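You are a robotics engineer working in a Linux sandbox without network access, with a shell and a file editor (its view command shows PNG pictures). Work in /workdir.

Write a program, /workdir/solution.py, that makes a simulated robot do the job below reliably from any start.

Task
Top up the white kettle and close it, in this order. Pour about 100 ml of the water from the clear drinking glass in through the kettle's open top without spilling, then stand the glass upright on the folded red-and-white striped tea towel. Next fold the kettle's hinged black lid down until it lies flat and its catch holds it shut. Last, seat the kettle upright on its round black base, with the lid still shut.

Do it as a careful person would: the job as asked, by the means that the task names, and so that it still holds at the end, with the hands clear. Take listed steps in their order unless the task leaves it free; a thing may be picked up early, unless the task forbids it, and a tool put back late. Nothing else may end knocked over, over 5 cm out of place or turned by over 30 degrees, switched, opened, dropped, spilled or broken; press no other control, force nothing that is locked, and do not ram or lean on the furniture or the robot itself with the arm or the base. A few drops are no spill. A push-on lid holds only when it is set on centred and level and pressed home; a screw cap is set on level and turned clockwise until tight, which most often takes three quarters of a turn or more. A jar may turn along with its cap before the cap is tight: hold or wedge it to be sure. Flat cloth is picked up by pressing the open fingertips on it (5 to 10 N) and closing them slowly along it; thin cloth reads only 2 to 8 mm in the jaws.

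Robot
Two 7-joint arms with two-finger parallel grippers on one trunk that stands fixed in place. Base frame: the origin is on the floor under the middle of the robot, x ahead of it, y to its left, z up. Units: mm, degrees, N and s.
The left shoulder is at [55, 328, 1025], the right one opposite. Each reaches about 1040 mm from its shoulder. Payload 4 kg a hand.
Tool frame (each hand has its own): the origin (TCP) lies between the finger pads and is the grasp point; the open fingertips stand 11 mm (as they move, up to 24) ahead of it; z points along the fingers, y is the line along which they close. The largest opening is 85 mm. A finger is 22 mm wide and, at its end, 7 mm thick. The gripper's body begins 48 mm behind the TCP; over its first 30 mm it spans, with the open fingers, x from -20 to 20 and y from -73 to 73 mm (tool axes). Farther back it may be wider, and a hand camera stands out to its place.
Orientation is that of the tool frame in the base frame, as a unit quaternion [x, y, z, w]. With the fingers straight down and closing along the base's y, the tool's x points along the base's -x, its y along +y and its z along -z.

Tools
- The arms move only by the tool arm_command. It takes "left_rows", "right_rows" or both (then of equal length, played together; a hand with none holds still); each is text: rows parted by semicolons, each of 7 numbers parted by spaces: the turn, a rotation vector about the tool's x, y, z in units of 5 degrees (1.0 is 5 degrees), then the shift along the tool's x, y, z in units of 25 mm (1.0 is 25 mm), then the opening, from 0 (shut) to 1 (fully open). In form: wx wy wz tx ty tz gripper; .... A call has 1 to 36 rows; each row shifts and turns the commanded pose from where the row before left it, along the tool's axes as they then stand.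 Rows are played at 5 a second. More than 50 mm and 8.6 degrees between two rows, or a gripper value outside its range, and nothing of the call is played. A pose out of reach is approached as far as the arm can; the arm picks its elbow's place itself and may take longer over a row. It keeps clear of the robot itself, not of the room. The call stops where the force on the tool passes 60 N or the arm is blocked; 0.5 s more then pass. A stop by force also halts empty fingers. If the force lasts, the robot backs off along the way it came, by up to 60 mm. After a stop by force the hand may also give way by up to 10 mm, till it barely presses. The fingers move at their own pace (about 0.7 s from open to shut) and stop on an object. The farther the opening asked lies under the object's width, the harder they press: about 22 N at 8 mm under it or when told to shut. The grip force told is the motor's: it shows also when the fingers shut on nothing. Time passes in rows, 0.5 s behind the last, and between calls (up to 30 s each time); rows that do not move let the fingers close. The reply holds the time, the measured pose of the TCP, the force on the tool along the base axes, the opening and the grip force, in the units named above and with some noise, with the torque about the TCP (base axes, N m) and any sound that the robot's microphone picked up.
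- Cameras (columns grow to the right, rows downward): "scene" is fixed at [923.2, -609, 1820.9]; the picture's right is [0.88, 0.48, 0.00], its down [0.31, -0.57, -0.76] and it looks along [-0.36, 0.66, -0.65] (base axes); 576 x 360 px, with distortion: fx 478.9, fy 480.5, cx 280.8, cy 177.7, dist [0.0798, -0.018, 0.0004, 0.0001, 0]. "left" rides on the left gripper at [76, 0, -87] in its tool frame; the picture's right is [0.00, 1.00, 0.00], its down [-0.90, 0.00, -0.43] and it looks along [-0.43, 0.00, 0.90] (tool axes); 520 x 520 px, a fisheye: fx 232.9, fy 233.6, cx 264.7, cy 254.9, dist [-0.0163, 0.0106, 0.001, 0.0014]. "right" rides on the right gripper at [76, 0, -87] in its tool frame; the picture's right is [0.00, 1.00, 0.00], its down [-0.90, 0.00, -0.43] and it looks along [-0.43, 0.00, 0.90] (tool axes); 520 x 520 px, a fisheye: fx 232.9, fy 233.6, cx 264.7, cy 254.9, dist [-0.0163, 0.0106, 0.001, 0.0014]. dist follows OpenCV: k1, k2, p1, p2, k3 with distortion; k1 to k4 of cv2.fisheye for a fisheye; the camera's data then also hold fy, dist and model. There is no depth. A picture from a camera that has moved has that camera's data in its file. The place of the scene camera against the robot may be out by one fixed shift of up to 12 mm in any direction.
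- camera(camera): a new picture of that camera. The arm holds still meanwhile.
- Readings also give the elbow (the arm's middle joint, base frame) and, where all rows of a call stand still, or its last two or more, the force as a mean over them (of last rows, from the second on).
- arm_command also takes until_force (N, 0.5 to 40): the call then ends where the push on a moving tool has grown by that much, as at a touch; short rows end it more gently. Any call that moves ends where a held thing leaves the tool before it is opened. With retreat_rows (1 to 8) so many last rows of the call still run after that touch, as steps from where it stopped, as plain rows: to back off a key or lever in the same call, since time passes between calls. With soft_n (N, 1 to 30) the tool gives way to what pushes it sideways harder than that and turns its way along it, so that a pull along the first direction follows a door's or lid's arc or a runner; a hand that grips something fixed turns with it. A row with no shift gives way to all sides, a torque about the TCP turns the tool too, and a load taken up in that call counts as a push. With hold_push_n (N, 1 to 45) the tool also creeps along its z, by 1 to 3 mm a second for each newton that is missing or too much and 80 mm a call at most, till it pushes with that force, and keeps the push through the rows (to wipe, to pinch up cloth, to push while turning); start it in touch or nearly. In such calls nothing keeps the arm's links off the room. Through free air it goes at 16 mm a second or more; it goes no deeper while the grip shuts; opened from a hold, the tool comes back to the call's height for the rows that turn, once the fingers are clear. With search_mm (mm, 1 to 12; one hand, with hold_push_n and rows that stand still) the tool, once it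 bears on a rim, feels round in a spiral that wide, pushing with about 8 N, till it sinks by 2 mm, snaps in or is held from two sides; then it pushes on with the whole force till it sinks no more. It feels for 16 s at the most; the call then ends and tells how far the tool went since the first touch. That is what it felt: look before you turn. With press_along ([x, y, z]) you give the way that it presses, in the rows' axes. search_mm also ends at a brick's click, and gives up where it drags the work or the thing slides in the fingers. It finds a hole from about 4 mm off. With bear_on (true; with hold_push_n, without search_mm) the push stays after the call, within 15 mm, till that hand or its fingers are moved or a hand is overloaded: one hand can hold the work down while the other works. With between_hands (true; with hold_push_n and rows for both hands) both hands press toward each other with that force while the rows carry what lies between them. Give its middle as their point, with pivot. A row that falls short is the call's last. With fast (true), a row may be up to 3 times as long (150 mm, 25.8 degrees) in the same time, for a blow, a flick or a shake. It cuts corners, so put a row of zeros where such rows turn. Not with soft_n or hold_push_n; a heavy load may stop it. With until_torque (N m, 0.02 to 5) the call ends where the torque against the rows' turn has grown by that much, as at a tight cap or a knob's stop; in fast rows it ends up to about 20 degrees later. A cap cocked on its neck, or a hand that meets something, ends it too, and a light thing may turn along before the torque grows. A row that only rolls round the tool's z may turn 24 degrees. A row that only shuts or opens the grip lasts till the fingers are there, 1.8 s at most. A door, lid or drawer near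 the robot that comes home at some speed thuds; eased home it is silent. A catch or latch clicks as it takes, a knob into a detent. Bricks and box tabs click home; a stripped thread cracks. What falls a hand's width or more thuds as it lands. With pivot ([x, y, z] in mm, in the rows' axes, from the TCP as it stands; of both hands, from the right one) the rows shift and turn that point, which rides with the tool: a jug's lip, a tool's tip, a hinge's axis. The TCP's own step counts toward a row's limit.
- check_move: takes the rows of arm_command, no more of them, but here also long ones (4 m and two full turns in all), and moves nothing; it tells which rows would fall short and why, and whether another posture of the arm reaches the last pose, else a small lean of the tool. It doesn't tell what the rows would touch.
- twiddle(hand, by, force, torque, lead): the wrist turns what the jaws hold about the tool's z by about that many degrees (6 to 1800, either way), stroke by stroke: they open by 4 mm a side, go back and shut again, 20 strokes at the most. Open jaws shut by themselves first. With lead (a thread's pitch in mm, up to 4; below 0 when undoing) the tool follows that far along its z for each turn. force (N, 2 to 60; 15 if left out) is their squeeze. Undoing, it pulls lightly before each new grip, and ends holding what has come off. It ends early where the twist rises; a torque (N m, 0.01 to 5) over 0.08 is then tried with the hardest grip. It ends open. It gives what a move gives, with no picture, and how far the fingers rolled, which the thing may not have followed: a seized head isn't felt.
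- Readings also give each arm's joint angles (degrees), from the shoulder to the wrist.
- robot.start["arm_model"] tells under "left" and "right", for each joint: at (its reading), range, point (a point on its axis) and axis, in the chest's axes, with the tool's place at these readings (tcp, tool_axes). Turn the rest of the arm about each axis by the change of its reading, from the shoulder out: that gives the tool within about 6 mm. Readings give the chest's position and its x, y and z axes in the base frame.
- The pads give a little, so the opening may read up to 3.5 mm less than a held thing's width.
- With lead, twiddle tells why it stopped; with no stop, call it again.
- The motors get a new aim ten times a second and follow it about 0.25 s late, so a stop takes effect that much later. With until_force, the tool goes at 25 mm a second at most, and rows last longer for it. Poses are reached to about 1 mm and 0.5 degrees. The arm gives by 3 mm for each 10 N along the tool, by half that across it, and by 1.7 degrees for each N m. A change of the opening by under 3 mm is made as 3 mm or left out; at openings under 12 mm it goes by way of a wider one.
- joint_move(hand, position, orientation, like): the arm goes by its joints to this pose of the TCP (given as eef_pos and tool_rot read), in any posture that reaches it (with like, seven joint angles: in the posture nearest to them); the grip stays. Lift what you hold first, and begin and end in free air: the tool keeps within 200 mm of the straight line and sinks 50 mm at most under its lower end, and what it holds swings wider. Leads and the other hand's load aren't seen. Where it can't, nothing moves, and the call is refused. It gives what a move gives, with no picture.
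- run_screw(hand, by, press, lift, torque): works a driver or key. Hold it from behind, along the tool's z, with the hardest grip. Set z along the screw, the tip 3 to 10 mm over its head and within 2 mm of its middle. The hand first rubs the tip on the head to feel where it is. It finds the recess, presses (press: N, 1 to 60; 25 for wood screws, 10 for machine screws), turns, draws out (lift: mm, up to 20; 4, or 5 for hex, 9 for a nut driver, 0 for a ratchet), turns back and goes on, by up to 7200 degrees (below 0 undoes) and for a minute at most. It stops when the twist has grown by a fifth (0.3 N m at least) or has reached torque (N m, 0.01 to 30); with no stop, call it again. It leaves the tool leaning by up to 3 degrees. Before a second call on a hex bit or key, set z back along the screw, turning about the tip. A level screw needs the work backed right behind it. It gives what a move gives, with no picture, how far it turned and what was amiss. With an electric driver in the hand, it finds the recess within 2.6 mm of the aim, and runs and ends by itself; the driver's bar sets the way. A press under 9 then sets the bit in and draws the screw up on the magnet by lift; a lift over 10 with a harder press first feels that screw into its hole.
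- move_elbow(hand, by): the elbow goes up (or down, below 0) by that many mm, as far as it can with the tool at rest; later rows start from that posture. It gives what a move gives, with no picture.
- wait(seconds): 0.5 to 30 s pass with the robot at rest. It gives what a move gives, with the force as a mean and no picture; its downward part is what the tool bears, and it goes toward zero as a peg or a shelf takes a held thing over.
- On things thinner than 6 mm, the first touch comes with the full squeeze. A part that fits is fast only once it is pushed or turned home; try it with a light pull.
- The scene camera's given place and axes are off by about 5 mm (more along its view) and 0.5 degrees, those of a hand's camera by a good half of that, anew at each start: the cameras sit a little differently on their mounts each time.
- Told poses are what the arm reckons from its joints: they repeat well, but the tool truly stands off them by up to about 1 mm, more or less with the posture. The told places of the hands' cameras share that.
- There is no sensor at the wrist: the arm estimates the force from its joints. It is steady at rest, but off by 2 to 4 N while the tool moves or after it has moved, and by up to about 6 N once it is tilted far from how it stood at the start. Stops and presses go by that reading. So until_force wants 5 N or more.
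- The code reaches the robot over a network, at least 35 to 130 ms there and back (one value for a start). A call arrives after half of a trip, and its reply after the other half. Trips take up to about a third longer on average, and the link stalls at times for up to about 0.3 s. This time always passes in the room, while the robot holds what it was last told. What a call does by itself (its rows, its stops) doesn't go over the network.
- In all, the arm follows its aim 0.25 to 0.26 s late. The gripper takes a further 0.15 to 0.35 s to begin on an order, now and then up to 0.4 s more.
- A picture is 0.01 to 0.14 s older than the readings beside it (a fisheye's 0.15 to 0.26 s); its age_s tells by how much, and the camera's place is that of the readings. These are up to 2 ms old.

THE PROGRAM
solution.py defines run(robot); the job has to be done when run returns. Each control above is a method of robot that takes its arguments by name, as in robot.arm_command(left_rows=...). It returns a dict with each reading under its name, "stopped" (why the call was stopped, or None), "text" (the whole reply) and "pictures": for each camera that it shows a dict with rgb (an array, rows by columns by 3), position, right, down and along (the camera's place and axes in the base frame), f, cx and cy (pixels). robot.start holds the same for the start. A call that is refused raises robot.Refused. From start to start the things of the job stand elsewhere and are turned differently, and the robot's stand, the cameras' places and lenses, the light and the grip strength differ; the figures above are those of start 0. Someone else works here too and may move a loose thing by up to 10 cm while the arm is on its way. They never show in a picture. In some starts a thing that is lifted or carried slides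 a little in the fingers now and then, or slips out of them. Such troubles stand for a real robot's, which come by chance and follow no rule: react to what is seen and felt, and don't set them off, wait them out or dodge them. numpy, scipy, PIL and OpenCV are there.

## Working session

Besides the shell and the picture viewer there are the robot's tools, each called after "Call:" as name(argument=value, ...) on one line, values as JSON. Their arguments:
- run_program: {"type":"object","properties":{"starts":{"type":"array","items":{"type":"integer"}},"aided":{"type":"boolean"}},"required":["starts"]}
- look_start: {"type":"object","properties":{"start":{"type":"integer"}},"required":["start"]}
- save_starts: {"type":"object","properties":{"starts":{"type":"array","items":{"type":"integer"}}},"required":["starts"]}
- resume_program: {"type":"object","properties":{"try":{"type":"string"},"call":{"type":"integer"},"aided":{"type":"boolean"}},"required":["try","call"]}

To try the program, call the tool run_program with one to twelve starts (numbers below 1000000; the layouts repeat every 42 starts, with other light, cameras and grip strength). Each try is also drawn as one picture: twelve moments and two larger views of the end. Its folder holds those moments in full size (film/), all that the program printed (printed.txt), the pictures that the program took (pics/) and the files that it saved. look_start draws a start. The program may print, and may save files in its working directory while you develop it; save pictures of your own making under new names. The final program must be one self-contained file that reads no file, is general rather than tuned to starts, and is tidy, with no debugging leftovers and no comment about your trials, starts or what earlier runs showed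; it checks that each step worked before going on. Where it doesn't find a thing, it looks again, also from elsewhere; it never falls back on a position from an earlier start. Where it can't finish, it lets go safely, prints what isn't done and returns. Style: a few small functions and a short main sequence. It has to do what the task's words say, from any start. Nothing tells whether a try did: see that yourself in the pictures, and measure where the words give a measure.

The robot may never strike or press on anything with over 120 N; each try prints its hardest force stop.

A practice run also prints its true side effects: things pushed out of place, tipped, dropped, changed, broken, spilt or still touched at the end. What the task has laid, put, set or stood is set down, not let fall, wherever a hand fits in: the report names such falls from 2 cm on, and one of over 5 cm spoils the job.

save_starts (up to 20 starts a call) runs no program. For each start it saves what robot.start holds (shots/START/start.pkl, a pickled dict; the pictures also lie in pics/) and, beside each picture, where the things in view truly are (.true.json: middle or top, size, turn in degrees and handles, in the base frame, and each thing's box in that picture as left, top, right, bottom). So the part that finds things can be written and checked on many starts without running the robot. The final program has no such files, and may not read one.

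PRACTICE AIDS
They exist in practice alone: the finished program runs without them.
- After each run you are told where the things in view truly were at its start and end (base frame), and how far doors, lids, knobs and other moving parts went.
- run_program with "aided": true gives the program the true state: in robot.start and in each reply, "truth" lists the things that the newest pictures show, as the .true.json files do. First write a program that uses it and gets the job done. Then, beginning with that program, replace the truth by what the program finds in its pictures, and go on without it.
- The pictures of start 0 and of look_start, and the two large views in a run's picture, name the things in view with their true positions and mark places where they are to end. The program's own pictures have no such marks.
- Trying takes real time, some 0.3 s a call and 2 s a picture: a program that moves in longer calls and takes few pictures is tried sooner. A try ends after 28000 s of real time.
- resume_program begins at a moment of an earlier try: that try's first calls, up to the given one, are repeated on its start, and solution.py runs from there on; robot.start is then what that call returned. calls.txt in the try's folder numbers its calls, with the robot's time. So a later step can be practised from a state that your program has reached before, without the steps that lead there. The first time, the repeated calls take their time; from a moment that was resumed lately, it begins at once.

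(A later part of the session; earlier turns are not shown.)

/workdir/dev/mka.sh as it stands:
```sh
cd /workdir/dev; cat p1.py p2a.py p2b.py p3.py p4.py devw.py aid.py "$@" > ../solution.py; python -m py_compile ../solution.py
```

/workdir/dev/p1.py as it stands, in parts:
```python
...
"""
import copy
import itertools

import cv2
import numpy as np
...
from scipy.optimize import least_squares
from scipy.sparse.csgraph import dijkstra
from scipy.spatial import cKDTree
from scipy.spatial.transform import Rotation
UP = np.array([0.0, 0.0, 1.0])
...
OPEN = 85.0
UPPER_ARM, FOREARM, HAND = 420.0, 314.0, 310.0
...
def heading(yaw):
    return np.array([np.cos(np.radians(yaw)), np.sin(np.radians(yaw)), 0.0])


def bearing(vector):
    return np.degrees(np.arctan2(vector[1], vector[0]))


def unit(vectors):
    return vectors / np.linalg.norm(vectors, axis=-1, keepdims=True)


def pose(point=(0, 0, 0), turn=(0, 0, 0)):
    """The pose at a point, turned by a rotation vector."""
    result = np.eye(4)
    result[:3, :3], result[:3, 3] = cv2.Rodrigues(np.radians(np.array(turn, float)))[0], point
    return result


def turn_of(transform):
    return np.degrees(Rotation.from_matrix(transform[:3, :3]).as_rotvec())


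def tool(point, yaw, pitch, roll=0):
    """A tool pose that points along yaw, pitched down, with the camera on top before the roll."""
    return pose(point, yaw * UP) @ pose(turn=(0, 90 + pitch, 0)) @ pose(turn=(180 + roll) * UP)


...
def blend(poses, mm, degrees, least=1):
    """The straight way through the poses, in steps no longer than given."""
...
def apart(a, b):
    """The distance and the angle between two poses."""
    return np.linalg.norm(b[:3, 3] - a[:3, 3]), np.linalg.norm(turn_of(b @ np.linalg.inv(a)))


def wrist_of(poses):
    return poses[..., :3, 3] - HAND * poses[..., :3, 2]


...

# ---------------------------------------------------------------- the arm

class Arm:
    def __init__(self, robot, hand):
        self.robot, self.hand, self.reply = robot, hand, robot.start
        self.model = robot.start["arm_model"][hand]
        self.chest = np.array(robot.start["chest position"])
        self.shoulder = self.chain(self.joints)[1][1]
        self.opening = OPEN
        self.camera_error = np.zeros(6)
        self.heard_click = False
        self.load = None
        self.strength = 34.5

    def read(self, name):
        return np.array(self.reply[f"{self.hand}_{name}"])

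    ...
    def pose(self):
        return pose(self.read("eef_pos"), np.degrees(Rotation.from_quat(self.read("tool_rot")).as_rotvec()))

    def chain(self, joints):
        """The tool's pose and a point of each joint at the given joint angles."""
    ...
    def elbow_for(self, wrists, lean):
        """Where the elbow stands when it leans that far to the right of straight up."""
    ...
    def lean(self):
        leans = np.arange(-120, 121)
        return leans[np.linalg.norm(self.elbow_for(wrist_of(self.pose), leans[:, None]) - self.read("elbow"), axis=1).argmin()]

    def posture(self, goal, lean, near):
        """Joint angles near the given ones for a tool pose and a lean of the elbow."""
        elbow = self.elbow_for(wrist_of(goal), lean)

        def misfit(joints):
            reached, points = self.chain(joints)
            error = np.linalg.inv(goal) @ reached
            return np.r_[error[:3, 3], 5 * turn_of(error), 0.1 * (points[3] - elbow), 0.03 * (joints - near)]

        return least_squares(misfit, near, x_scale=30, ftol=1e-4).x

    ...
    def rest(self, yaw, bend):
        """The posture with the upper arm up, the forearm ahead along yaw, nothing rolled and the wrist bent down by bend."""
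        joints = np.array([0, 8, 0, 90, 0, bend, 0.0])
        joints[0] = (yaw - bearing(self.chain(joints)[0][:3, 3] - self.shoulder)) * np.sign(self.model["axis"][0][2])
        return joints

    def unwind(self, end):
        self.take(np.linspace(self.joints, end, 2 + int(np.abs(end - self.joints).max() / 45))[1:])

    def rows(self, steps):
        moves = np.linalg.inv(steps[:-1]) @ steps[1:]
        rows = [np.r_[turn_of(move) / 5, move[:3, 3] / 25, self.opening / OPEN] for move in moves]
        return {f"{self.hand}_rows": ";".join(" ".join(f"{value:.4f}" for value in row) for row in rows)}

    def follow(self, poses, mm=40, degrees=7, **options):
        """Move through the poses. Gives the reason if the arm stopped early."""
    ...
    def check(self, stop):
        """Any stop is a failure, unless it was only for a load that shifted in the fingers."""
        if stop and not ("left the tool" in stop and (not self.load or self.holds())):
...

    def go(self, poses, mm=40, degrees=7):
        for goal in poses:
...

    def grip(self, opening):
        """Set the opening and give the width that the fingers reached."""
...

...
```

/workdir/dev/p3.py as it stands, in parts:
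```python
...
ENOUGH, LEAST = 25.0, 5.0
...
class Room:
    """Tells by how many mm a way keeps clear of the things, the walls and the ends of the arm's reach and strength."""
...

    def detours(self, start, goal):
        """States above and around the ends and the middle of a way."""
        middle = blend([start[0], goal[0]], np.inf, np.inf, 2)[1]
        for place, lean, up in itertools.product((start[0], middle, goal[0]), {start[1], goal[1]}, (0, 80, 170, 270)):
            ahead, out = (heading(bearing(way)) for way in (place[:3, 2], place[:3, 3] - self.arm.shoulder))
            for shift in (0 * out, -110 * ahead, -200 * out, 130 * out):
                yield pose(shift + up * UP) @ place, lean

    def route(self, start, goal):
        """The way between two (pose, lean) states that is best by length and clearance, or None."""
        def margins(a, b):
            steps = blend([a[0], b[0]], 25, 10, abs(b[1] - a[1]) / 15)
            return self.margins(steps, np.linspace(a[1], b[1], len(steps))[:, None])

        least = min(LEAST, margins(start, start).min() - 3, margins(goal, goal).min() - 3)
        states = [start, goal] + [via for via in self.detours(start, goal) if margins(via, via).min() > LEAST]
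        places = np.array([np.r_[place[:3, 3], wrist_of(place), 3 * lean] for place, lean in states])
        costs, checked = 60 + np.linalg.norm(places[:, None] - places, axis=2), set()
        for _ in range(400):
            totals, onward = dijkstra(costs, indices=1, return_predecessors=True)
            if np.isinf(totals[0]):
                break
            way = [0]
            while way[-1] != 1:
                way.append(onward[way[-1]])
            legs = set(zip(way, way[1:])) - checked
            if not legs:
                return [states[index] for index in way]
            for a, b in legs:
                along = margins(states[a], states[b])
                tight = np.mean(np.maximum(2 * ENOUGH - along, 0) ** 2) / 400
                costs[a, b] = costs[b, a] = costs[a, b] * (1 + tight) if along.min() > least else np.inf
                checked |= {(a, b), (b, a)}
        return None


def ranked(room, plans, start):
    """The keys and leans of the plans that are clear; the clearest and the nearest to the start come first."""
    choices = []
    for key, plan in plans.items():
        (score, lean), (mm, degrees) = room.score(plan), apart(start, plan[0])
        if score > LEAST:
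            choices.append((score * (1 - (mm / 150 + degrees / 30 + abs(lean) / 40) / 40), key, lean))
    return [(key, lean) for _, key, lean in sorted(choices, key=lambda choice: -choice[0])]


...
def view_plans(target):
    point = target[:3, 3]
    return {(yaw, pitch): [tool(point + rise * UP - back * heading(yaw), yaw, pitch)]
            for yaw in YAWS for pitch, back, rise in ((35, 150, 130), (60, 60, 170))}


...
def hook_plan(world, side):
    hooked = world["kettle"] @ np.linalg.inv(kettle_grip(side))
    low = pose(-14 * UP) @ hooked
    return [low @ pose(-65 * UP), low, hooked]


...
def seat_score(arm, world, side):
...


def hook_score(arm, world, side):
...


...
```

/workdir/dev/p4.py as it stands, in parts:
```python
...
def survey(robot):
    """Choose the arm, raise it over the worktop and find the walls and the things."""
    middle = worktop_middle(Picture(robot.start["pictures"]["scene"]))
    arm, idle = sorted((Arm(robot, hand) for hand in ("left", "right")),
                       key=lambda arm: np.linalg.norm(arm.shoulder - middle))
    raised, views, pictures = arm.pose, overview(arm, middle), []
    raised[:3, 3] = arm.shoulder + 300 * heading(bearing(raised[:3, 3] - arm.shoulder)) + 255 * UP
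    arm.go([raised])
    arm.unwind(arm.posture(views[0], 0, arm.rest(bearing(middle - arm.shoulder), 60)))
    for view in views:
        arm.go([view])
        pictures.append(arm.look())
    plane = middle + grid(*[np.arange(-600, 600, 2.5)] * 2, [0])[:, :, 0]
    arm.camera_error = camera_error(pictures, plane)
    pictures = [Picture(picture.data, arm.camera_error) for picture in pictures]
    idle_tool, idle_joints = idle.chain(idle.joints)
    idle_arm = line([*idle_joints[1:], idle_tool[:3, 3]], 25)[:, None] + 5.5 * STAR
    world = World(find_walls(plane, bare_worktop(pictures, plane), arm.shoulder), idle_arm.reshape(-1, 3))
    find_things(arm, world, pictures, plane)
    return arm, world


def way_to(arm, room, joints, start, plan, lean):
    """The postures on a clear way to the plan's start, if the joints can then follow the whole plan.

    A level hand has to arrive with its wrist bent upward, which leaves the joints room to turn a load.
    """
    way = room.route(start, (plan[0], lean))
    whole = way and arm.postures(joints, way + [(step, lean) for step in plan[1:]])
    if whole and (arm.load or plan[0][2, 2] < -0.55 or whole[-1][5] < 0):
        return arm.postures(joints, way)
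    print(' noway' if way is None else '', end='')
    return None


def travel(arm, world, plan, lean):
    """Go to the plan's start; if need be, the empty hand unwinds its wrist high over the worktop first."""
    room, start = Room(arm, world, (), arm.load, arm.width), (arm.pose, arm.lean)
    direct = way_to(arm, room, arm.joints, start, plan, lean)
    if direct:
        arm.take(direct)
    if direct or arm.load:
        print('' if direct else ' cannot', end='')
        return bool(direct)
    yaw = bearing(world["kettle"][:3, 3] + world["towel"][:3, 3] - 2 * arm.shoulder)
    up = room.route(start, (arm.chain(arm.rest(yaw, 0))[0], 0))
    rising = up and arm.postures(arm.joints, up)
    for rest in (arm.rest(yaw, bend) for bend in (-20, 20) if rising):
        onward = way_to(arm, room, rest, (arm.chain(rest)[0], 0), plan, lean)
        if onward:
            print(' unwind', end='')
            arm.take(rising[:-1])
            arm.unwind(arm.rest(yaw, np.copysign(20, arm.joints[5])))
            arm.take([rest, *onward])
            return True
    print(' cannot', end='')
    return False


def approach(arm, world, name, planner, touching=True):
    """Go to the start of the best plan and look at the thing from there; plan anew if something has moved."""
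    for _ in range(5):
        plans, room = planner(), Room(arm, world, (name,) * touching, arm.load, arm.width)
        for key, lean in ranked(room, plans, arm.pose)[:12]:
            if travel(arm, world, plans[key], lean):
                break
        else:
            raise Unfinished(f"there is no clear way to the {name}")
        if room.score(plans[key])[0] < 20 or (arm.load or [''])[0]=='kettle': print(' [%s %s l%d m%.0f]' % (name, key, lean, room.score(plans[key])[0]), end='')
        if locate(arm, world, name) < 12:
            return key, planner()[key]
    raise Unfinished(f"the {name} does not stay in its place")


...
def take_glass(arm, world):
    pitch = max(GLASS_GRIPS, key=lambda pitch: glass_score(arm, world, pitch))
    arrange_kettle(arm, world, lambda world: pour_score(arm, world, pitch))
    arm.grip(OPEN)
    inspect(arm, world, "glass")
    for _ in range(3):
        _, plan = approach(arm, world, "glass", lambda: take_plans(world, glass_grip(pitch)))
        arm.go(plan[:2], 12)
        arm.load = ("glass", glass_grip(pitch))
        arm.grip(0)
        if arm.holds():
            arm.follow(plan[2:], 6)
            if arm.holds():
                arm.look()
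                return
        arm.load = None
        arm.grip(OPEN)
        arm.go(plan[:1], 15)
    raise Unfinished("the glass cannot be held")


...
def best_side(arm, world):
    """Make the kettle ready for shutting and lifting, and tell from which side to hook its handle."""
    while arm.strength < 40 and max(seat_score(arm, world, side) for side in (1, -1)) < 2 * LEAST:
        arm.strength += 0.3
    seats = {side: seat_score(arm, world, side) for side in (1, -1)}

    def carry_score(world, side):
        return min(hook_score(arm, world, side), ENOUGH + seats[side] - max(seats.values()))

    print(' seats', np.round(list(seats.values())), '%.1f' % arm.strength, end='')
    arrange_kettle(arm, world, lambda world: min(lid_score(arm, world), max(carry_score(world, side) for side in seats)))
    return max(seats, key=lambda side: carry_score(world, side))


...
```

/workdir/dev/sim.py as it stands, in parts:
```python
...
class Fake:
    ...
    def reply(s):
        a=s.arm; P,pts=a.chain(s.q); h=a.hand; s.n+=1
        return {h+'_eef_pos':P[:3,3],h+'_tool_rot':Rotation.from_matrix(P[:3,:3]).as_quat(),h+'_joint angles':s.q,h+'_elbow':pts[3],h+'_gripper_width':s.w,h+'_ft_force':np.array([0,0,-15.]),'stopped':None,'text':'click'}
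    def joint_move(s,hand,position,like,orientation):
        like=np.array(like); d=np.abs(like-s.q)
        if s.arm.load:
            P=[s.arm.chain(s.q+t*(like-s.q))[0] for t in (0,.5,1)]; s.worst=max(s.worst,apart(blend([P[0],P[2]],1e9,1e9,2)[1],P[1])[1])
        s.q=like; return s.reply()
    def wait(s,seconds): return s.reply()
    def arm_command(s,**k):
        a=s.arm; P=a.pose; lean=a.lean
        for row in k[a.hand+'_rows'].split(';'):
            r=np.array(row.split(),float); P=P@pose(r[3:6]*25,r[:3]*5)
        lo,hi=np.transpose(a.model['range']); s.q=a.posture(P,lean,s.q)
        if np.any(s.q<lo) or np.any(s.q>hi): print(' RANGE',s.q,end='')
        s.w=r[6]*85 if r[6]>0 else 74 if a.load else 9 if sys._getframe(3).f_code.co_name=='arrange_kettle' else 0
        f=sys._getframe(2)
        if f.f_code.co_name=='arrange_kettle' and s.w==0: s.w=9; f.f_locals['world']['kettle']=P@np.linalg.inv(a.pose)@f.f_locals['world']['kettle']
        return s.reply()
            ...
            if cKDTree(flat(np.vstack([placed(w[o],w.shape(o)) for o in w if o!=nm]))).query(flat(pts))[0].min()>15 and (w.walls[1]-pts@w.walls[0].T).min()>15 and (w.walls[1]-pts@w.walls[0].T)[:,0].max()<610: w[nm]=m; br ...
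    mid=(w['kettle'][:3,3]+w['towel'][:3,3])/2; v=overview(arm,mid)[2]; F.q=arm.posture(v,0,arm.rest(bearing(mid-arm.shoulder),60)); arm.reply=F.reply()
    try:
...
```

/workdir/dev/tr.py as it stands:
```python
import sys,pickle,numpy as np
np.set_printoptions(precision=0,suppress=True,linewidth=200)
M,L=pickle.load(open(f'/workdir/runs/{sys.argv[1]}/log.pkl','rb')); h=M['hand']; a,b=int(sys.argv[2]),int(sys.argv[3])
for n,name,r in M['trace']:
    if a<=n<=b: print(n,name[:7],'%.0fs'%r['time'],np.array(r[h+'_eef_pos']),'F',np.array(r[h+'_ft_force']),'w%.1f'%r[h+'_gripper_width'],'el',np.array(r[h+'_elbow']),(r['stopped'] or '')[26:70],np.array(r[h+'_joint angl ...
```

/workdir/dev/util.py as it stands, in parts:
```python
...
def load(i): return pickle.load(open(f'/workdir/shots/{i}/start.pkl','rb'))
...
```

```bash
cd /workdir/dev; cp p1.py p1_old.py; cp p3.py p3_old.py; cp p4.py p4_old.py; python - <<'E'
s=open('p1.py').read()
s=s.replace('''import copy
import itertools
''','''import copy
import heapq
import itertools
''').replace("from scipy.sparse.csgraph import dijkstra\n","")
s=s.replace('''# ---------------------------------------------------------------- the arm
''','''def ball_joint(rotations, last):
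    """The angles about z, y and z that give each rotation, going on from the last angles without a jump."""
    first = np.degrees(np.arctan2(rotations[:, 1, 2], rotations[:, 0, 2]))
    third = np.degrees(np.arctan2(rotations[:, 2, 1], -rotations[:, 2, 0]))
    flips = np.unwrap([last[0], *first], period=180)[1:] - first
    second = np.degrees(np.arccos(rotations[:, 2, 2].clip(-1, 1))) * np.cos(np.radians(flips))
    return np.column_stack([first + flips, second, np.unwrap([last[2], *(third + flips)], period=360)[1:]])


# ---------------------------------------------------------------- the arm
''')
s=s.replace('''        self.opening = OPEN
''','''        upright = np.linalg.inv(self.chain(np.zeros(7))[0])
        self.senses = np.sign([turn_of(self.chain(joints)[0] @ upright).sum() for joints in np.eye(7)])
        self.opening = OPEN
''',1)
old=s[s.index('    def posture(self, goal, lean, near):'):s.index('    def rows(self, steps):')]
new='''    def postures(self, poses, leans, joints):
        """The joint angles for close tool poses and their leans, going on from the given angles."""
        wrists = wrist_of(poses)
        elbows = self.elbow_for(wrists, leans)
        upper, fore = unit(elbows - self.shoulder), unit(wrists - elbows)
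        hinge = unit(np.cross(upper, fore))
        upper_axes, fore_axes = (np.stack([np.cross(hinge, limb), hinge, limb], -1) for limb in (upper, fore))
        hand, last = fore_axes.swapaxes(1, 2) @ poses[:, :3, :3] * [-1, -1, 1], joints * self.senses
        bend = np.degrees(np.arccos(np.sum(upper * fore, 1)))
        return np.column_stack([ball_joint(upper_axes, last[:3]), bend, ball_joint(hand, last[4:])]) * self.senses

    def allows(self, postures):
        """Whether the joints keep some degrees from the ends of their ranges, or get no nearer to them."""
        low, high = np.transpose(self.model["range"]) + np.outer([1, -1], [10, 1, 10, 1, 10, 1, 10])
        return np.all((np.minimum(low, self.joints - 3) < postures) & (postures < np.maximum(high, self.joints + 3)))

    def take(self, poses, postures):
        """Go along a leg by the joints: unlike rows, that leaves the elbow no freedom to wander."""
        last = self.joints
        for index, (step, joints) in enumerate(zip(poses, postures), 1):
            if index == len(poses) or (abs(joints[5]) > 5 and np.abs(postures[index] - last).max() > 20):
                self.reply = self.robot.joint_move(
                    hand=self.hand, position=step[:3, 3].tolist(), like=joints.tolist(),
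                    orientation=Rotation.from_matrix(step[:3, :3]).as_quat().tolist())
                self.check(self.reply["stopped"])
                last = joints

'''
s=s.replace(old,new)
open('p1.py','w').write(s)

s=open('p3.py').read()
old=s[s.index('    def detours(self, start, goal):'):s.index('def ranked(')]
new='''    def detours(self, start, goal):
        """States above and around the ends and the middle of a way, and high ones in which the wrist is nearly straight."""
        middle = blend([start[0], goal[0]], np.inf, np.inf, 2)[1]
        for place, lean, up in itertools.product((start[0], middle, goal[0]), {start[1], goal[1]}, (0, 80, 170, 270)):
            ahead, out = (heading(bearing(way)) for way in (place[:3, 2], place[:3, 3] - self.arm.shoulder))
            for shift in (0 * out, -110 * ahead, -200 * out, 130 * out):
                yield pose(shift + up * UP) @ place, lean
        level = start[0] if self.arm.load else tool((0, 0, 0), 0, 10)
        level = pose(turn=(bearing(middle[:3, 3] - self.arm.shoulder) - bearing(level[:3, 2])) * UP) @ level
        for up in (UPPER_ARM + 70, UPPER_ARM - 80):
            yield pose(self.arm.shoulder + up * UP + (FOREARM + HAND + 40) * level[:3, 2] - level[:3, 3]) @ level, 0

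    def leg(self, start, end):
        """The close poses from one (pose, lean) state to another, with their leans and margins."""
        poses = blend([start[0], end[0]], 25, 5, abs(end[1] - start[1]) / 5)
        leans = np.linspace(start[1], end[1], len(poses))[:, None]
        return poses, leans, self.margins(poses, leans)

    def route(self, plan, lean):
        """The shortest and clearest legs to a plan's start, after which the joints can follow it; None if there are none."""
        arm, start, goal = self.arm, (self.arm.pose, self.arm.lean), (plan[0], lean)
        least = min(LEAST, *(self.leg(end, end)[2].min() - 3 for end in (start, goal)))
        states = [start, goal] + [via for via in self.detours(start, goal) if self.leg(via, via)[2].min() > LEAST]
        places = np.array([np.r_[place[:3, 3], wrist_of(place), 3 * lean] for place, lean in states])
        lengths = np.linalg.norm(places[:, None] - places, axis=2) + 60 * (1 - np.eye(len(states)))
        queue, reached, best = [], {}, (np.inf, None)

        def branch(here, cost, joints, legs):
            for there in set(range(1, len(states))) - {here}:
                estimate = cost + lengths[here, there] + lengths[there, 1]
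                heapq.heappush(queue, (estimate, len(queue), id(legs), cost, here, there, joints, legs))

        branch(0, 0, arm.joints, [])
        for _ in range(1500):
            if not queue or queue[0][0] > 0.8 * best[0]:
                break
            *_, cost, here, there, joints, legs = heapq.heappop(queue)
            poses, leans, margins = self.leg(states[here], states[there])
            postures = arm.postures(poses, leans, joints)
            cost += lengths[here, there] * (1 + np.mean(np.maximum(2 * ENOUGH - margins, 0) ** 2) / 400)
            node = (there, *np.sign(postures[-1, [1, 5]]))
            if margins.min() > least and arm.allows(postures) and cost < reached.get(node, np.inf):
                reached[node], legs = cost, legs + [(poses[1:], postures[1:])]
                branch(there, cost, postures[-1], legs)
                if there == 1 and cost < best[0] and arm.allows(arm.postures(blend(plan, 25, 5), lean, postures[-1])):
                    best = cost, legs
        return best[1]


'''
s=s.replace(old,new)
open('p3.py','w').write(s)

s=open('p4.py').read()
old=s[s.index('def way_to('):s.index('def approach(')]
new='''def travel(arm, world, plan, lean):
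    legs = Room(arm, world, (), arm.load, arm.width).route(plan, lean)
    for leg in legs or ():
        arm.take(*leg)
    print(' cannot' if legs is None else '', end='')
    return legs is not None


'''
s=s.replace(old,new)
s=s.replace("    arm.unwind(arm.posture(views[0], 0, arm.rest(bearing(middle - arm.shoulder), 60)))\n",'''    unwinding = np.linspace(arm.joints, arm.postures(views[0][None], 0, np.zeros(7))[0], 13)[1:]
    for joints in unwinding[2::3]:
        arm.take([arm.chain(joints)[0]], [joints])
''')
s=s.replace('''        return min(hook_score(arm, world, side), ENOUGH + seats[side] - max(seats.values()))
''','''        return min(hook_score(arm, world, side), ENOUGH * seats[side] / max(seats.values()))
''').replace("    seats = {side: seat_score(arm, world, side) for side in (1, -1)}\n","    seats = {side: seat_score(arm, world, side) - LEAST for side in (1, -1)}\n")
open('p4.py','w').write(s)
s=open('p3.py').read()
s=s.replace("((35, 150, 130), (60, 60, 170))}","((30, 230, 160), (35, 150, 130), (60, 60, 170))}").replace("{(yaw, pitch): [tool(point + rise","{(yaw, pitch): [tool(point + rise")
open('p3.py','w').write(s)

s=open('sim.py').read()
s=s.replace("F.q=arm.posture(v,0,arm.rest(bearing(mid-arm.shoulder),60))","F.q=arm.postures(v[None],0,np.zeros(7))[0]; F.P=v")
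s=s.replace("a=s.arm; P,pts=a.chain(s.q); h=a.hand","a=s.arm; _,pts=a.chain(s.q); P=s.P; h=a.hand")
s=s.replace("        s.q=like; return","        s.q=like; s.P=pose(position,np.degrees(Rotation.from_quat(orientation).as_rotvec())); return")
s=s.replace("P=a.pose; lean=a.lean\n","P=a.pose; lean=a.lean; Ps=[]\n").replace("P=P@pose(r[3:6]*25,r[:3]*5)\n","P=P@pose(r[3:6]*25,r[:3]*5); Ps.append(P)\n").replace("s.q=a.posture(P,lean,s.q)","s.q=a.postures(np.array(Ps),lean,s.q)[-1]; s.P=P")
s=s.replace("P=[s.arm.chain(s.q+t*(like-s.q))[0] for t in (0,.5,1)]; s.worst=max(s.worst,apart(blend([P[0],P[2]],1e9,1e9,2)[1],P[1])[1])","P=s.arm.chain((s.q+like)/2)[0]; s.worst=max(s.worst,np.degrees(np.arccos((P@s.arm.load[1])[2,2].clip(-1,1))))")
open('sim.py','w').write(s)
E
(python sim.py $(seq 0 20) > o1.txt 2>&1 & python sim.py $(seq 21 41) > o2.txt 2>&1; wait); cat o1.txt o2.txt | sed 's/seats \[[^]]*\] [0-9.]*//g' | cut -c1-200
```

```text
0 | | cannot |  arrange [60. 90.] [kettle 5 l0 m19] |  lift (0, 0) [base 125 l80 m12] | n125 dev0.8 t7
1 | cannot cannot FAILED there is no clear way to the kettle n13 dev0.0 t17
2 arrange [ 0. 75.] | | |  |  lift (0, 0) [base -25 l0 m25] | n113 dev3.2 t6
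3 | | |  |  lift (150, 35) [base -100 l80 m25] | n87 dev3.5 t2
4 | | |  |  lift (150, -35) [base -100 l80 m25] | n88 dev0.6 t2
5 | | |  cannot [kettle (1, 0, 25) l0 m17] |  lift (200, 0) FAILED there is no clear way to the base n70 dev1.0 t11
6 | | |  arrange [ 0. 60.] |  lift (150, 35) [base -90 l80 m11] | n104 dev1.3 t3
7 | | |  |  lift (100, 0) [base -95 l80 m13] | n87 dev0.6 t6
8 | | cannot |  arrange [60. 45.] |  [kettle -1 l0 m10] lift (0, 0) [base 125 l80 m13] | n115 dev0.7 t10
9 arrange [ 0. 45.] [glass 30 l0 m8] | | |  arrange [ 0. 90.] cannot FAILED there is no clear way to the kettle n76 dev2.7 t6
10 | | |  |  lift (0, 0) [base -140 l-60 m25] | n90 dev3.1 t2
11 | cannot cannot FAILED there is no clear way to the kettle n14 dev0.0 t5
12 | cannot cannot cannot cannot FAILED there is no clear way to the kettle n13 dev0.0 t10
13 | | |  |  lift (200, 0) [base -100 l80 m25] | n83 dev1.4 t1
14 arrange [ 0. 15.] cannot | | |  |  lift (0, 0) [base 130 l80 m13] | n103 dev0.5 t4
15 cannot cannot | RANGE [ 180.   -7.  200.  120.  125.   33. -109.] RANGE [188. -12. 204. 121. 124.  47. -77.] RANGE [ 204.  -10.  228.  120.  129.   29. -115.] RANGE [ 215.  -10.  245.  120.  156.  
16 | | |  |  lift (100, 0) [base -95 l80 m25] | n86 dev2.3 t2
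17 | | |  cannot RANGE [166.  -8. 203. 108. -57.  19.  63.] RANGE [193.  -7. 232.  99. -44.  29.  48.] | RANGE [202.  -9. 245.  99. -50.  31.  52.] cannot cannot cannot cannot cannot cannot cannot can
18 | | |  |  lift (0, 0) FAILED there is no clear way to the base n95 dev4.2 t7
19 arrange [180.  75.] | | |  |  lift (0, 0) [base -105 l60 m25] | n130 dev1.0 t14
20 | | |  |  lift (50, 0) [base -105 l80 m25] | n98 dev1.9 t2
21 arrange [120.  60.] cannot | | |  |  lift (0, 0) [base 130 l80 m11] | n131 dev1.0 t13
22 | cannot cannot cannot cannot cannot cannot | |  cannot |  lift (0, 0) [base 165 l0 m25] | n117 dev4.2 t20
23 arrange [ 0. 30.] | | |  |  lift (0, 0) [base -100 l80 m24] | n111 dev3.8 t3
24 | | |  |  lift (150, 0) FAILED there is no clear way to the base n72 dev2.7 t8
25 | cannot cannot cannot cannot [kettle (-30, 1) l0 m7] | |  |  lift (50, 0) [base 125 l80 m10] | n87 dev1.1 t14
26 cannot cannot | | |  |  lift (0, 0) [base -150 l-40 m25] | n81 dev5.5 t5
27 arrange [180.  90.] [kettle 48 l0 m17] | cannot cannot cannot cannot cannot cannot FAILED there is no clear way to the kettle n53 dev0.0 t28
28 | | |  |  lift (150, 35) [base -90 l60 m25] | n86 dev1.0 t3
29 | | |  |  lift (100, 0) [base -95 l80 m14] | n86 dev0.7 t6
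30 arrange [60. 75.] [kettle 1 l60 m20] | | |  |  lift (0, 0) [base 120 l20 m25] | n98 dev1.6 t9
31 | cannot cannot cannot FAILED there is no clear way to the kettle n14 dev0.0 t8
32 | | |  |  lift (100, 0) [base -95 l80 m20] | n84 dev3.0 t2
33 | | |  |  lift (150, 0) [base -95 l80 m12] | n92 dev1.8 t7
34 arrange [60. 15.] | [kettle (10, 1) l0 m12] | |  |  lift (50, 0) [base 125 l80 m11] | n103 dev1.5 t17
35 | | |  |  lift (150, 0) FAILED there is no clear way to the base n66 dev1.3 t8
36 cannot cannot | | |  RANGE [ 181.  -19.  175.   98. -102.  -57.   74.] RANGE [ 187.  -21.  182.  100. -101.  -54.   69.] RANGE [ 194.  -18.  191.   93. -110.  -54.   82.] | RANGE [ 201.  -18.  201.
37 arrange [120.  30.] [kettle 1 l0 m11] | | |  arrange [ 0. 75.] [kettle 1 l0 m11] cannot |  cannot FAILED there is no clear way to the kettle n126 dev2.6 t12
38 | | |  arrange [ 0. 75.] cannot |  lift (150, 35) [base -85 l20 m25] | n117 dev3.3 t6
39 | | |  arrange [ 0. 60.] |  lift (0, 0) [base 130 l80 m25] | n131 dev1.5 t5
40 | | cannot |  |  lift (200, 0) [base -105 l0 m25] | n76 dev2.3 t5
41 | | |  |  lift (50, 0) FAILED there is no clear way to the base n74 dev1.9 t6
```

```bash
cd /workdir/dev; python - <<'E'
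s=open('p1.py').read()
s=s.replace("leans = np.arange(-120, 121)","leans = np.arange(-120, 121, 10)")
s=s.replace("np.outer([1, -1], [10, 1, 10, 1, 10, 1, 10])","np.outer([1, -1], [10, 1, 50, 1, 10, 1, 10])")
open('p1.py','w').write(s)
s=open('p3.py').read()
s=s.replace("(UPPER_ARM + 70, UPPER_ARM - 80)","(UPPER_ARM + 70, UPPER_ARM - 40)")
s=s.replace('''                if there == 1 and cost < best[0] and arm.allows(arm.postures(blend(plan, 25, 5), lean, postures[-1])):
                    best = cost, legs
        return best[1]
''','''                if there == 1 and cost < best[0] and self.suits(plan, lean, postures[-1]):
                    best = cost, legs
        return best[1]

    def suits(self, plan, lean, joints):
        """Whether the joints can follow the plan. An open, level hand needs its wrist bent upward, to turn its load later."""
        picking = self.arm.opening == OPEN and plan[0][2, 2] > -0.52 and len(plan) > 1
        return not (picking and joints[5] > 0) and self.arm.allows(self.arm.postures(blend(plan, 25, 5), lean, joints))
''')
open('p3.py','w').write(s)
E
(python sim.py $(seq 0 20) > o1.txt 2>&1 & python sim.py $(seq 21 41) > o2.txt 2>&1; wait); cat o1.txt o2.txt | sed 's/seats \[[^]]*\] [0-9.]*//g' | grep -E 'cannot|FAIL|RANGE|Error' | cut -c1-200;  python tr.py 022_start21 178 200
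```

```text
2 arrange [ 0. 75.] | cannot cannot cannot cannot cannot [kettle (80, -1) l0 m8] | |  |  lift (0, 0) [base -25 l0 m25] | n105 dev0.5 t18
4 cannot cannot cannot cannot cannot | | |  |  lift (150, 35) [base -100 l80 m25] | n93 dev1.2 t11
5 | | |  |  lift (200, 0) FAILED there is no clear way to the base n78 dev0.9 t10
7 cannot cannot cannot cannot cannot cannot | | |  |  lift (100, 0) [base -95 l80 m13] | n93 dev0.6 t17
9 arrange [ 0. 45.] [glass 30 l0 m8] | | |  arrange [ 0. 90.] |  cannot FAILED there is no clear way to the kettle n143 dev1.5 t9
11 cannot cannot cannot cannot cannot cannot | | |  |  [kettle -1 l0 m13] lift (100, 0) [base 135 l40 m25] | n87 dev1.0 t18
12 | | |  |  lift (50, 0) cannot [base 130 l60 m25] | n87 dev0.9 t6
18 | | |  |  lift (50, 0) FAILED there is no clear way to the base n103 dev1.3 t8
24 | | |  |  lift (150, 0) FAILED there is no clear way to the base n78 dev0.8 t9
29 cannot cannot | | |  |  lift (100, 0) [base -95 l80 m14] | n99 dev0.7 t11
30 arrange [60. 75.] [kettle 1 l60 m20] cannot cannot | | |  |  lift (0, 0) [base 120 l20 m25] | n108 dev0.9 t15
35 | | |  |  lift (100, 0) FAILED there is no clear way to the base n75 dev1.5 t9
37 arrange [120.  30.] [kettle 1 l0 m11] | | |  arrange [ 0. 75.] [kettle 1 l0 m11] cannot |  cannot FAILED there is no clear way to the kettle n133 dev0.9 t12
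38 | | |  arrange [ 0. 75.] cannot |  lift (150, 35) [base -85 l20 m25] | n130 dev1.3 t8
41 | | |  |  lift (50, 0) FAILED there is no clear way to the base n84 dev0.9 t6
178 joint_m 282s [ 842.  441. 1185.] F [  1.   2. -10.] w65.5 el [ 317.  117. 1281.]  
179 joint_m 285s [ 888.  447. 1134.] F [ 0. -1. -9.] w69.1 el [ 383.   94. 1157.]  
180 wait 286s [ 888.  447. 1132.] F [ -0.  -0. -11.] w66.1 el [ 383.   95. 1158.]  
183 arm_com 287s [ 886.  447. 1141.] F [  2.  -0. -10.] w66.1 el [ 381.   95. 1162.]  
184 wait 288s [ 886.  448. 1141.] F [  2.  -1. -11.] w66.1 el [ 382.   95. 1161.]  
187 arm_com 294s [ 889.  445. 1053.] F [  1.  -0. -11.] w66.1 el [ 389.   81. 1108.]  
188 wait 295s [ 889.  445. 1052.] F [  1.  -0. -10.] w66.1 el [ 389.   80. 1108.]  
191 arm_com 296s [ 889.  444. 1055.] F [  1.   1. -14.] w83.5 el [ 388.   81. 1110.]  
192 arm_com 297s [ 890.  444. 1047.] F [ 1.  1. -8.] w83.5 el [ 389.   80. 1106.]  
193 arm_com 299s [ 840.  402. 1053.] F [  6.  -0. -10.] w84.1 el [ 343.   34. 1120.]  
194 wait 300s [ 840.  402. 1053.] F [  6.  -0. -10.] w84.1 el [ 343.   34. 1120.]  
```

View /workdir/runs/022_start21/film.png

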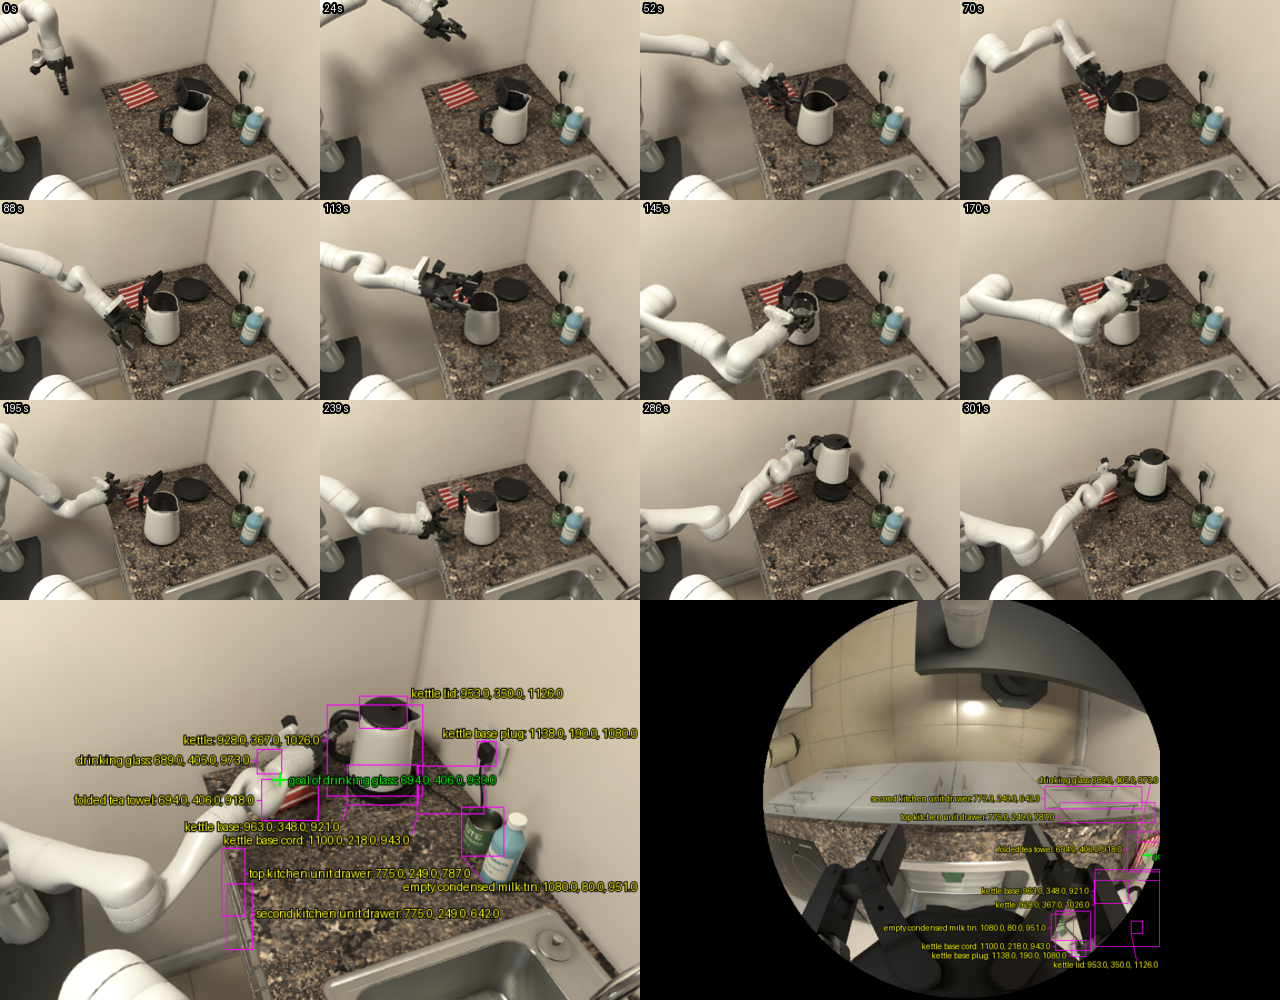

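```bash
cd /workdir/dev; python - <<'E'
s=open('p3.py').read()
a=s.index("        level = start[0] if self.arm.load"); b=s.index("    def leg(self, start, end):")
s=s[:a]+"\n"+s[b:]
s=s.replace('"""States above and around the ends and the middle of a way, and high ones in which the wrist is nearly straight."""','"""States above and around the ends and the middle of a way."""')
s=s.replace("def route(self, plan, lean):","def route(self, start, joints, plan, lean):").replace("arm, start, goal = self.arm, (self.arm.pose, self.arm.lean), (plan[0], lean)","arm, goal = self.arm, (plan[0], lean)").replace("branch(0, 0, arm.joints, [])","branch(0, 0, joints, [])").replace("range(1500)","range(600)")
s=s.replace("    low = pose(-14 * UP) @ hooked","    low = pose(-20 * UP) @ hooked")
open('p3.py','w').write(s)
s=open('p1.py').read()
s=s.replace('''    def rows(self, steps):''','''    def unwind(self, end):
        """Go straight to a posture by the joints, in free air."""
        for joints in np.linspace(self.joints, end, 2 + int(np.abs(end - self.joints).max() / 45))[1:]:
            self.take([self.chain(joints)[0]], [joints])

    def rows(self, steps):''')
open('p1.py','w').write(s)
s=open('p4.py').read()
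old=s[s.index('def travel('):s.index('def approach(')]
new='''def travel(arm, world, plan, lean):
    """Go to the plan's start; if need be, the empty hand first unwinds its wrist high over the worktop."""
    room, start = Room(arm, world, (), arm.load, arm.width), (arm.pose, arm.lean)
    legs = room.route(start, arm.joints, plan, lean)
    if not legs and not arm.load:
        yaw = bearing(world["kettle"][:3, 3] + world["towel"][:3, 3] - 2 * arm.shoulder)
        rests = {bend: arm.senses * [yaw, 8, 0, 90, 0, bend, 0] for bend in (-20, 20)}
        for rest in rests.values():
            legs = legs or room.route((arm.chain(rest)[0], 0), rest, plan, lean)
            if legs:
                break
        rising = legs and room.route(start, arm.joints, [arm.chain(rests[20 * np.sign(arm.joints[5])])[0]], 0)
        if not rising:
            print(' cannot', end='')
            return False
        print(' unwind', end='')
        for leg in rising:
            arm.take(*leg)
        arm.unwind(rests[20 * np.sign(arm.joints[5])])
        arm.take([arm.chain(rest)[0]], [rest])
    for leg in legs or ():
        arm.take(*leg)
    print(' cannot' if legs is None else '', end='')
    return legs is not None


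'''
s=s.replace(old,new)
a=s.index("    unwinding = np.linspace"); b=s.index("    for view in views:")
s=s[:a]+"    arm.unwind(arm.postures(views[0][None], 0, np.zeros(7))[0])\n"+s[b:]
s=s.replace('''    arm.grip(OPEN)
    low = pose(-12 * UP) @ arm.pose
    arm.go([low, low @ pose(-65 * UP)], 10)
''','''    arm.follow([pose(-8 * UP) @ plan[1]], 4)
    arm.opening = OPEN
    low = pose(-20 * UP) @ plan[1]
    arm.go([low, low, low @ pose(-65 * UP)], 6)
''')
open('p4.py','w').write(s)
E
(python sim.py $(seq 0 20) > o1.txt 2>&1 & python sim.py $(seq 21 41) > o2.txt 2>&1; wait); cat o1.txt o2.txt | sed 's/seats \[[^]]*\] [0-9.]*//g' | grep -E 'cannot|FAIL|RANGE|Error' | cut -c1-200; cd ..; sh dev/mka.sh
```

```text
2 arrange [ 0. 75.] unwind | cannot cannot cannot cannot cannot [kettle (80, -1) l0 m8] | |  |  lift (0, 0) [base -25 l0 m25] | n108 dev0.5 t12
5 unwind | | |  unwind |  unwind lift (200, 0) FAILED there is no clear way to the base n88 dev0.9 t9
12 unwind | | |  |  lift (50, 0) cannot [base 130 l60 m25] | n90 dev0.9 t3
15 unwind | | |  |  lift (0, 0) [base -45 l0 m25] RANGE [-43.  24.  -0. 145.  -2. -69.  50.] | n82 dev1.3 t2
18 unwind | | |  |  lift (50, 0) FAILED there is no clear way to the base n109 dev1.0 t7
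24 unwind | | |  |  lift (150, 0) FAILED there is no clear way to the base n79 dev0.8 t8
35 unwind | | |  |  lift (100, 0) FAILED there is no clear way to the base n78 dev1.5 t8
41 unwind | | |  |  lift (50, 0) FAILED there is no clear way to the base n88 dev0.9 t6
```

Call:
run_program(starts=[12,13,8,6], aided=true)

```text
start 12: the program ran to its end; ended at 217 s after 152 calls; force stops 0; side effects: none; picture: runs/023_start12/film.png
truly, at the start (base frame, mm): drinking glass middle [574.0, 56.0, 956.0], turned 51.0 degrees; kettle middle [821.0, 60.0, 1008.0], turned 92.0 degrees; folded tea towel middle [557.0, 337.0, 918.0], turned -164.0 degrees; kettle lid middle [819.0, 82.0, 1166.0], turned to 81.8 degrees (shut 0.0, open 82.0); kettle base top [910.0, 306.0, 927.0], turned -82.0 degrees
truly, at the end (base frame, mm): drinking glass middle [558.0, 337.0, 973.0], turned 71.0 degrees; kettle middle [889.0, 329.0, 1027.0], turned 124.0 degrees; folded tea towel middle [557.0, 337.0, 918.0], turned -164.0 degrees; kettle lid middle [898.0, 305.0, 1129.0], turned to -0.0 degrees (shut 0.0, open 82.0); kettle base middle [917.0, 298.0, 921.0], turned 2.0 degrees; kettle switch middle [961.0, 404.0, 956.0], turned to 0.0 degrees (shut 0.0, open 14.0); kettle base cord middle [996.0, 257.0, 963.0]; top kitchen unit drawer middle [725.0, 199.0, 787.0], slid to 0.0 (shut 0.0, open 475.0); kettle base plug middle [1088.0, 140.0, 1080.0], turned -90.0 degrees; empty condensed milk tin middle [1030.0, 30.0, 951.0], turned -180.0 degrees; second kitchen unit drawer middle [725.0, 199.0, 642.0], slid to 0.0 (shut 0.0, open 475.0)
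truly, parts that move: kettle lid turns from 0 (shut) to 82 (open) degrees: 81.8 at the start, -0 to 81.8 on the way, -0 at the end; top kitchen unit drawer slides from 0 (shut) to 475 (open) mm: 0 at the start, 0 to 0 on the way, 0 at the end; kettle switch turns from 0 (shut) to 14 (open) degrees: 0 at the start, 0 to 0 on the way, 0 at the end; second kitchen unit drawer slides from 0 (shut) to 475 (open) mm: 0 at the start, 0 to 0 on the way, 0 at the end; tap spout turns from 0 (shut) to 60 (open) degrees: 0 at the start, 0 to 0 on the way, 0 at the end
walls 2 unwind seats [12. 20.] 34.5 [89 click] seats [12. 20.] 34.5 lift (50, 0) cannot [base 130 l60 m25] END [-9.5  3.6] z 2.0 tilt 4

start 13: the program ran to its end; ended at 183 s after 123 calls; force stops 0; side effects: kettle is still touched; picture: runs/023_start13/film.png
truly, at the start (base frame, mm): drinking glass middle [656.0, -9.0, 956.0], turned 131.0 degrees; kettle middle [862.0, -67.0, 1008.0], turned -100.0 degrees; folded tea towel middle [606.0, 317.0, 918.0], turned 131.0 degrees; kettle lid middle [859.0, -88.0, 1166.0], turned to 81.8 degrees (shut 0.0, open 82.0); kettle base top [889.0, 242.0, 927.0], turned 120.0 degrees
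truly, at the end (base frame, mm): drinking glass middle [607.0, 317.0, 973.0], turned 131.0 degrees; kettle middle [841.0, -50.0, 1008.0], turned -106.0 degrees; folded tea towel middle [606.0, 317.0, 918.0], turned 132.0 degrees; kettle lid middle [850.0, -24.0, 1109.0], turned to -0.0 degrees (shut 0.0, open 82.0); kettle base top [889.0, 242.0, 927.0], turned 120.0 degrees; bottle of washing-up liquid middle [1008.0, -69.0, 1002.0], turned -90.0 degrees; washing-up liquid cap middle [1008.0, -69.0, 1091.0], turned -90.0 degrees; plug middle [1022.0, -243.0, 926.0], turned -90.0 degrees; empty condensed milk tin middle [1030.0, 30.0, 951.0], turned -180.0 degrees; kettle base cord middle [998.0, 105.0, 958.0]; tap spout middle [950.0, -433.0, 1182.0], turned to 0.0 degrees (shut 0.0, open 60.0); kettle base plug middle [1088.0, 140.0, 1080.0], turned -90.0 degrees; kettle base middle [889.0, 242.0, 921.0], turned -150.0 degrees; sponge middle [790.0, -430.0, 756.0]; tap lever middle [1028.0, -493.0, 982.0], turned to -0.0 degrees (shut 0.0, open 40.0); top kitchen unit drawer middle [725.0, 199.0, 787.0], slid to 0.0 (shut 0.0, open 475.0)
truly, parts that move: kettle lid turns from 0 (shut) to 82 (open) degrees: 81.8 at the start, -0 to 81.8 on the way, -0 at the end; kettle switch turns from 0 (shut) to 14 (open) degrees: 0 at the start, 0 to 0 on the way, 0 at the end; top kitchen unit drawer slides from 0 (shut) to 475 (open) mm: 0 at the start, 0 to 0 on the way, 0 at the end; second kitchen unit drawer slides from 0 (shut) to 475 (open) mm: 0 at the start, 0 to 0 on the way, 0 at the end; tap spout turns from 0 (shut) to 60 (open) degrees: 0 at the start, 0 to 0 on the way, 0 at the end; tap lever turns from 0 (shut) to 40 (open) degrees: -0 at the start, -0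 to -0 on the way, -0 at the end
walls 2 unwind seats [20. 20.] 34.5 [97 click] seats [20. 20.] 34.5 lift (200, 0) FAILED Unfinished('the arm stopped: stopped in row 8 (left hand): the held thing left the tool; the commanded pose is now the measured on ['seat_kettle', 'go', 'check'] END [ -21.3 -276.5] z -17.0 tilt 0

start 8: the program ran to its end; ended at 188 s after 135 calls; force stops 0; side effects: none; picture: runs/023_start8/film.png
truly, at the start (base frame, mm): drinking glass middle [676.0, 146.0, 956.0], turned -49.0 degrees; kettle middle [893.0, 94.0, 1008.0], turned 7.0 degrees; folded tea towel middle [625.0, 324.0, 918.0], turned 100.0 degrees; kettle lid middle [915.0, 97.0, 1166.0], turned to 81.8 degrees (shut 0.0, open 82.0); kettle base top [1003.0, 325.0, 927.0], turned -87.0 degrees
truly, at the end (base frame, mm): drinking glass middle [625.0, 324.0, 973.0], turned -48.0 degrees; kettle middle [825.0, 137.0, 1008.0], turned 52.0 degrees; folded tea towel middle [625.0, 324.0, 918.0], turned 100.0 degrees; kettle lid middle [807.0, 115.0, 1109.0], turned to -0.0 degrees (shut 0.0, open 82.0); kettle base top [1003.0, 325.0, 927.0], turned -87.0 degrees; kettle switch middle [915.0, 96.0, 932.0], turned to 0.0 degrees (shut 0.0, open 14.0); top kitchen unit drawer middle [775.0, 199.0, 787.0], slid to 0.0 (shut 0.0, open 475.0); second kitchen unit drawer middle [775.0, 199.0, 642.0], slid to 0.0 (shut 0.0, open 475.0); kettle base middle [1003.0, 325.0, 921.0], turned 3.0 degrees; empty condensed milk tin middle [1080.0, 30.0, 951.0], turned -180.0 degrees; washing-up liquid cap middle [1058.0, -69.0, 1091.0], turned -90.0 degrees; bottle of washing-up liquid middle [1058.0, -69.0, 1002.0], turned -90.0 degrees; kettle base cord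 middle [1066.0, 272.0, 973.0]
truly, parts that move: kettle lid turns from 0 (shut) to 82 (open) degrees: 81.8 at the start, -0 to 81.9 on the way, -0 at the end; top kitchen unit drawer slides from 0 (shut) to 475 (open) mm: 0 at the start, 0 to 0 on the way, 0 at the end; kettle switch turns from 0 (shut) to 14 (open) degrees: 0 at the start, 0 to 0 on the way, 0 at the end; second kitchen unit drawer slides from 0 (shut) to 475 (open) mm: 0 at the start, 0 to 0 on the way, 0 at the end
walls 2 unwind seats [-8.  8.] 39.6 arrange [60. 45.] unwind MOVED kettle [-55.6  21. ] [118 click] seats [-8.  8.] 39.6 FAILED Unfinished('there is no clear way to the kettle') ['seat_kettle', 'approach'] END [-198.3 -214. ] z -17.0 tilt 0

start 6: the program ran to its end; ended at 256 s after 174 calls; force stops 0; side effects: kettle is still touched; picture: runs/023_start6/film.png
truly, at the start (base frame, mm): drinking glass middle [578.0, -30.0, 956.0], turned 70.0 degrees; kettle middle [781.0, 143.0, 1008.0], turned 2.0 degrees; folded tea towel middle [705.0, 362.0, 918.0], turned 129.0 degrees; kettle lid middle [803.0, 144.0, 1166.0], turned to 81.8 degrees (shut 0.0, open 82.0); kettle base top [926.0, 457.0, 927.0], turned -180.0 degrees
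truly, at the end (base frame, mm): drinking glass middle [704.0, 362.0, 973.0], turned 70.0 degrees; kettle middle [777.0, 109.0, 1012.0], turned -58.0 degrees; folded tea towel middle [705.0, 362.0, 918.0], turned 129.0 degrees; kettle lid middle [769.0, 125.0, 1115.0], turned to -0.0 degrees (shut 0.0, open 82.0); kettle base top [926.0, 457.0, 927.0], turned -180.0 degrees; bottle of washing-up liquid middle [1008.0, -19.0, 1002.0], turned -90.0 degrees; washing-up liquid cap middle [1008.0, -19.0, 1091.0], turned -90.0 degrees; empty condensed milk tin middle [1030.0, 80.0, 951.0], turned -180.0 degrees; kettle base plug middle [1088.0, 190.0, 1080.0], turned -90.0 degrees; plug middle [1022.0, -193.0, 926.0], turned -90.0 degrees; top kitchen unit drawer middle [725.0, 249.0, 787.0], slid to 0.0 (shut 0.0, open 475.0); kettle base cord middle [1051.0, 301.0, 951.0]
truly, parts that move: kettle lid turns from 0 (shut) to 82 (open) degrees: 81.8 at the start, -0 to 81.8 on the way, -0 at the end; kettle switch turns from 0 (shut) to 14 (open) degrees: 0 at the start, 0 to 0 on the way, 0 at the end; top kitchen unit drawer slides from 0 (shut) to 475 (open) mm: 0 at the start, 0 to 0 on the way, 0 at the end; second kitchen unit drawer slides from 0 (shut) to 475 (open) mm: 0 at the start, 0 to 0 on the way, 0 at the end; tap spout turns from 0 (shut) to 60 (open) degrees: 0 at the start, 0 to 0 on the way, 0 at the end
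walls 2 unwind seats [ -4. -28.] 40.2 arrange [ 0. 60.] unwind [130 click] seats [ -4. -28.] 40.2 unwind lift (0, 0) FAILED Unfinished('the arm stopped: stopped in row 17 (left hand): the arm was blocked (hand on something outside); the commanded pose is ['seat_kettle', 'go', 'check'] END [-179.  -315.3] z -17.0 tilt 0
```

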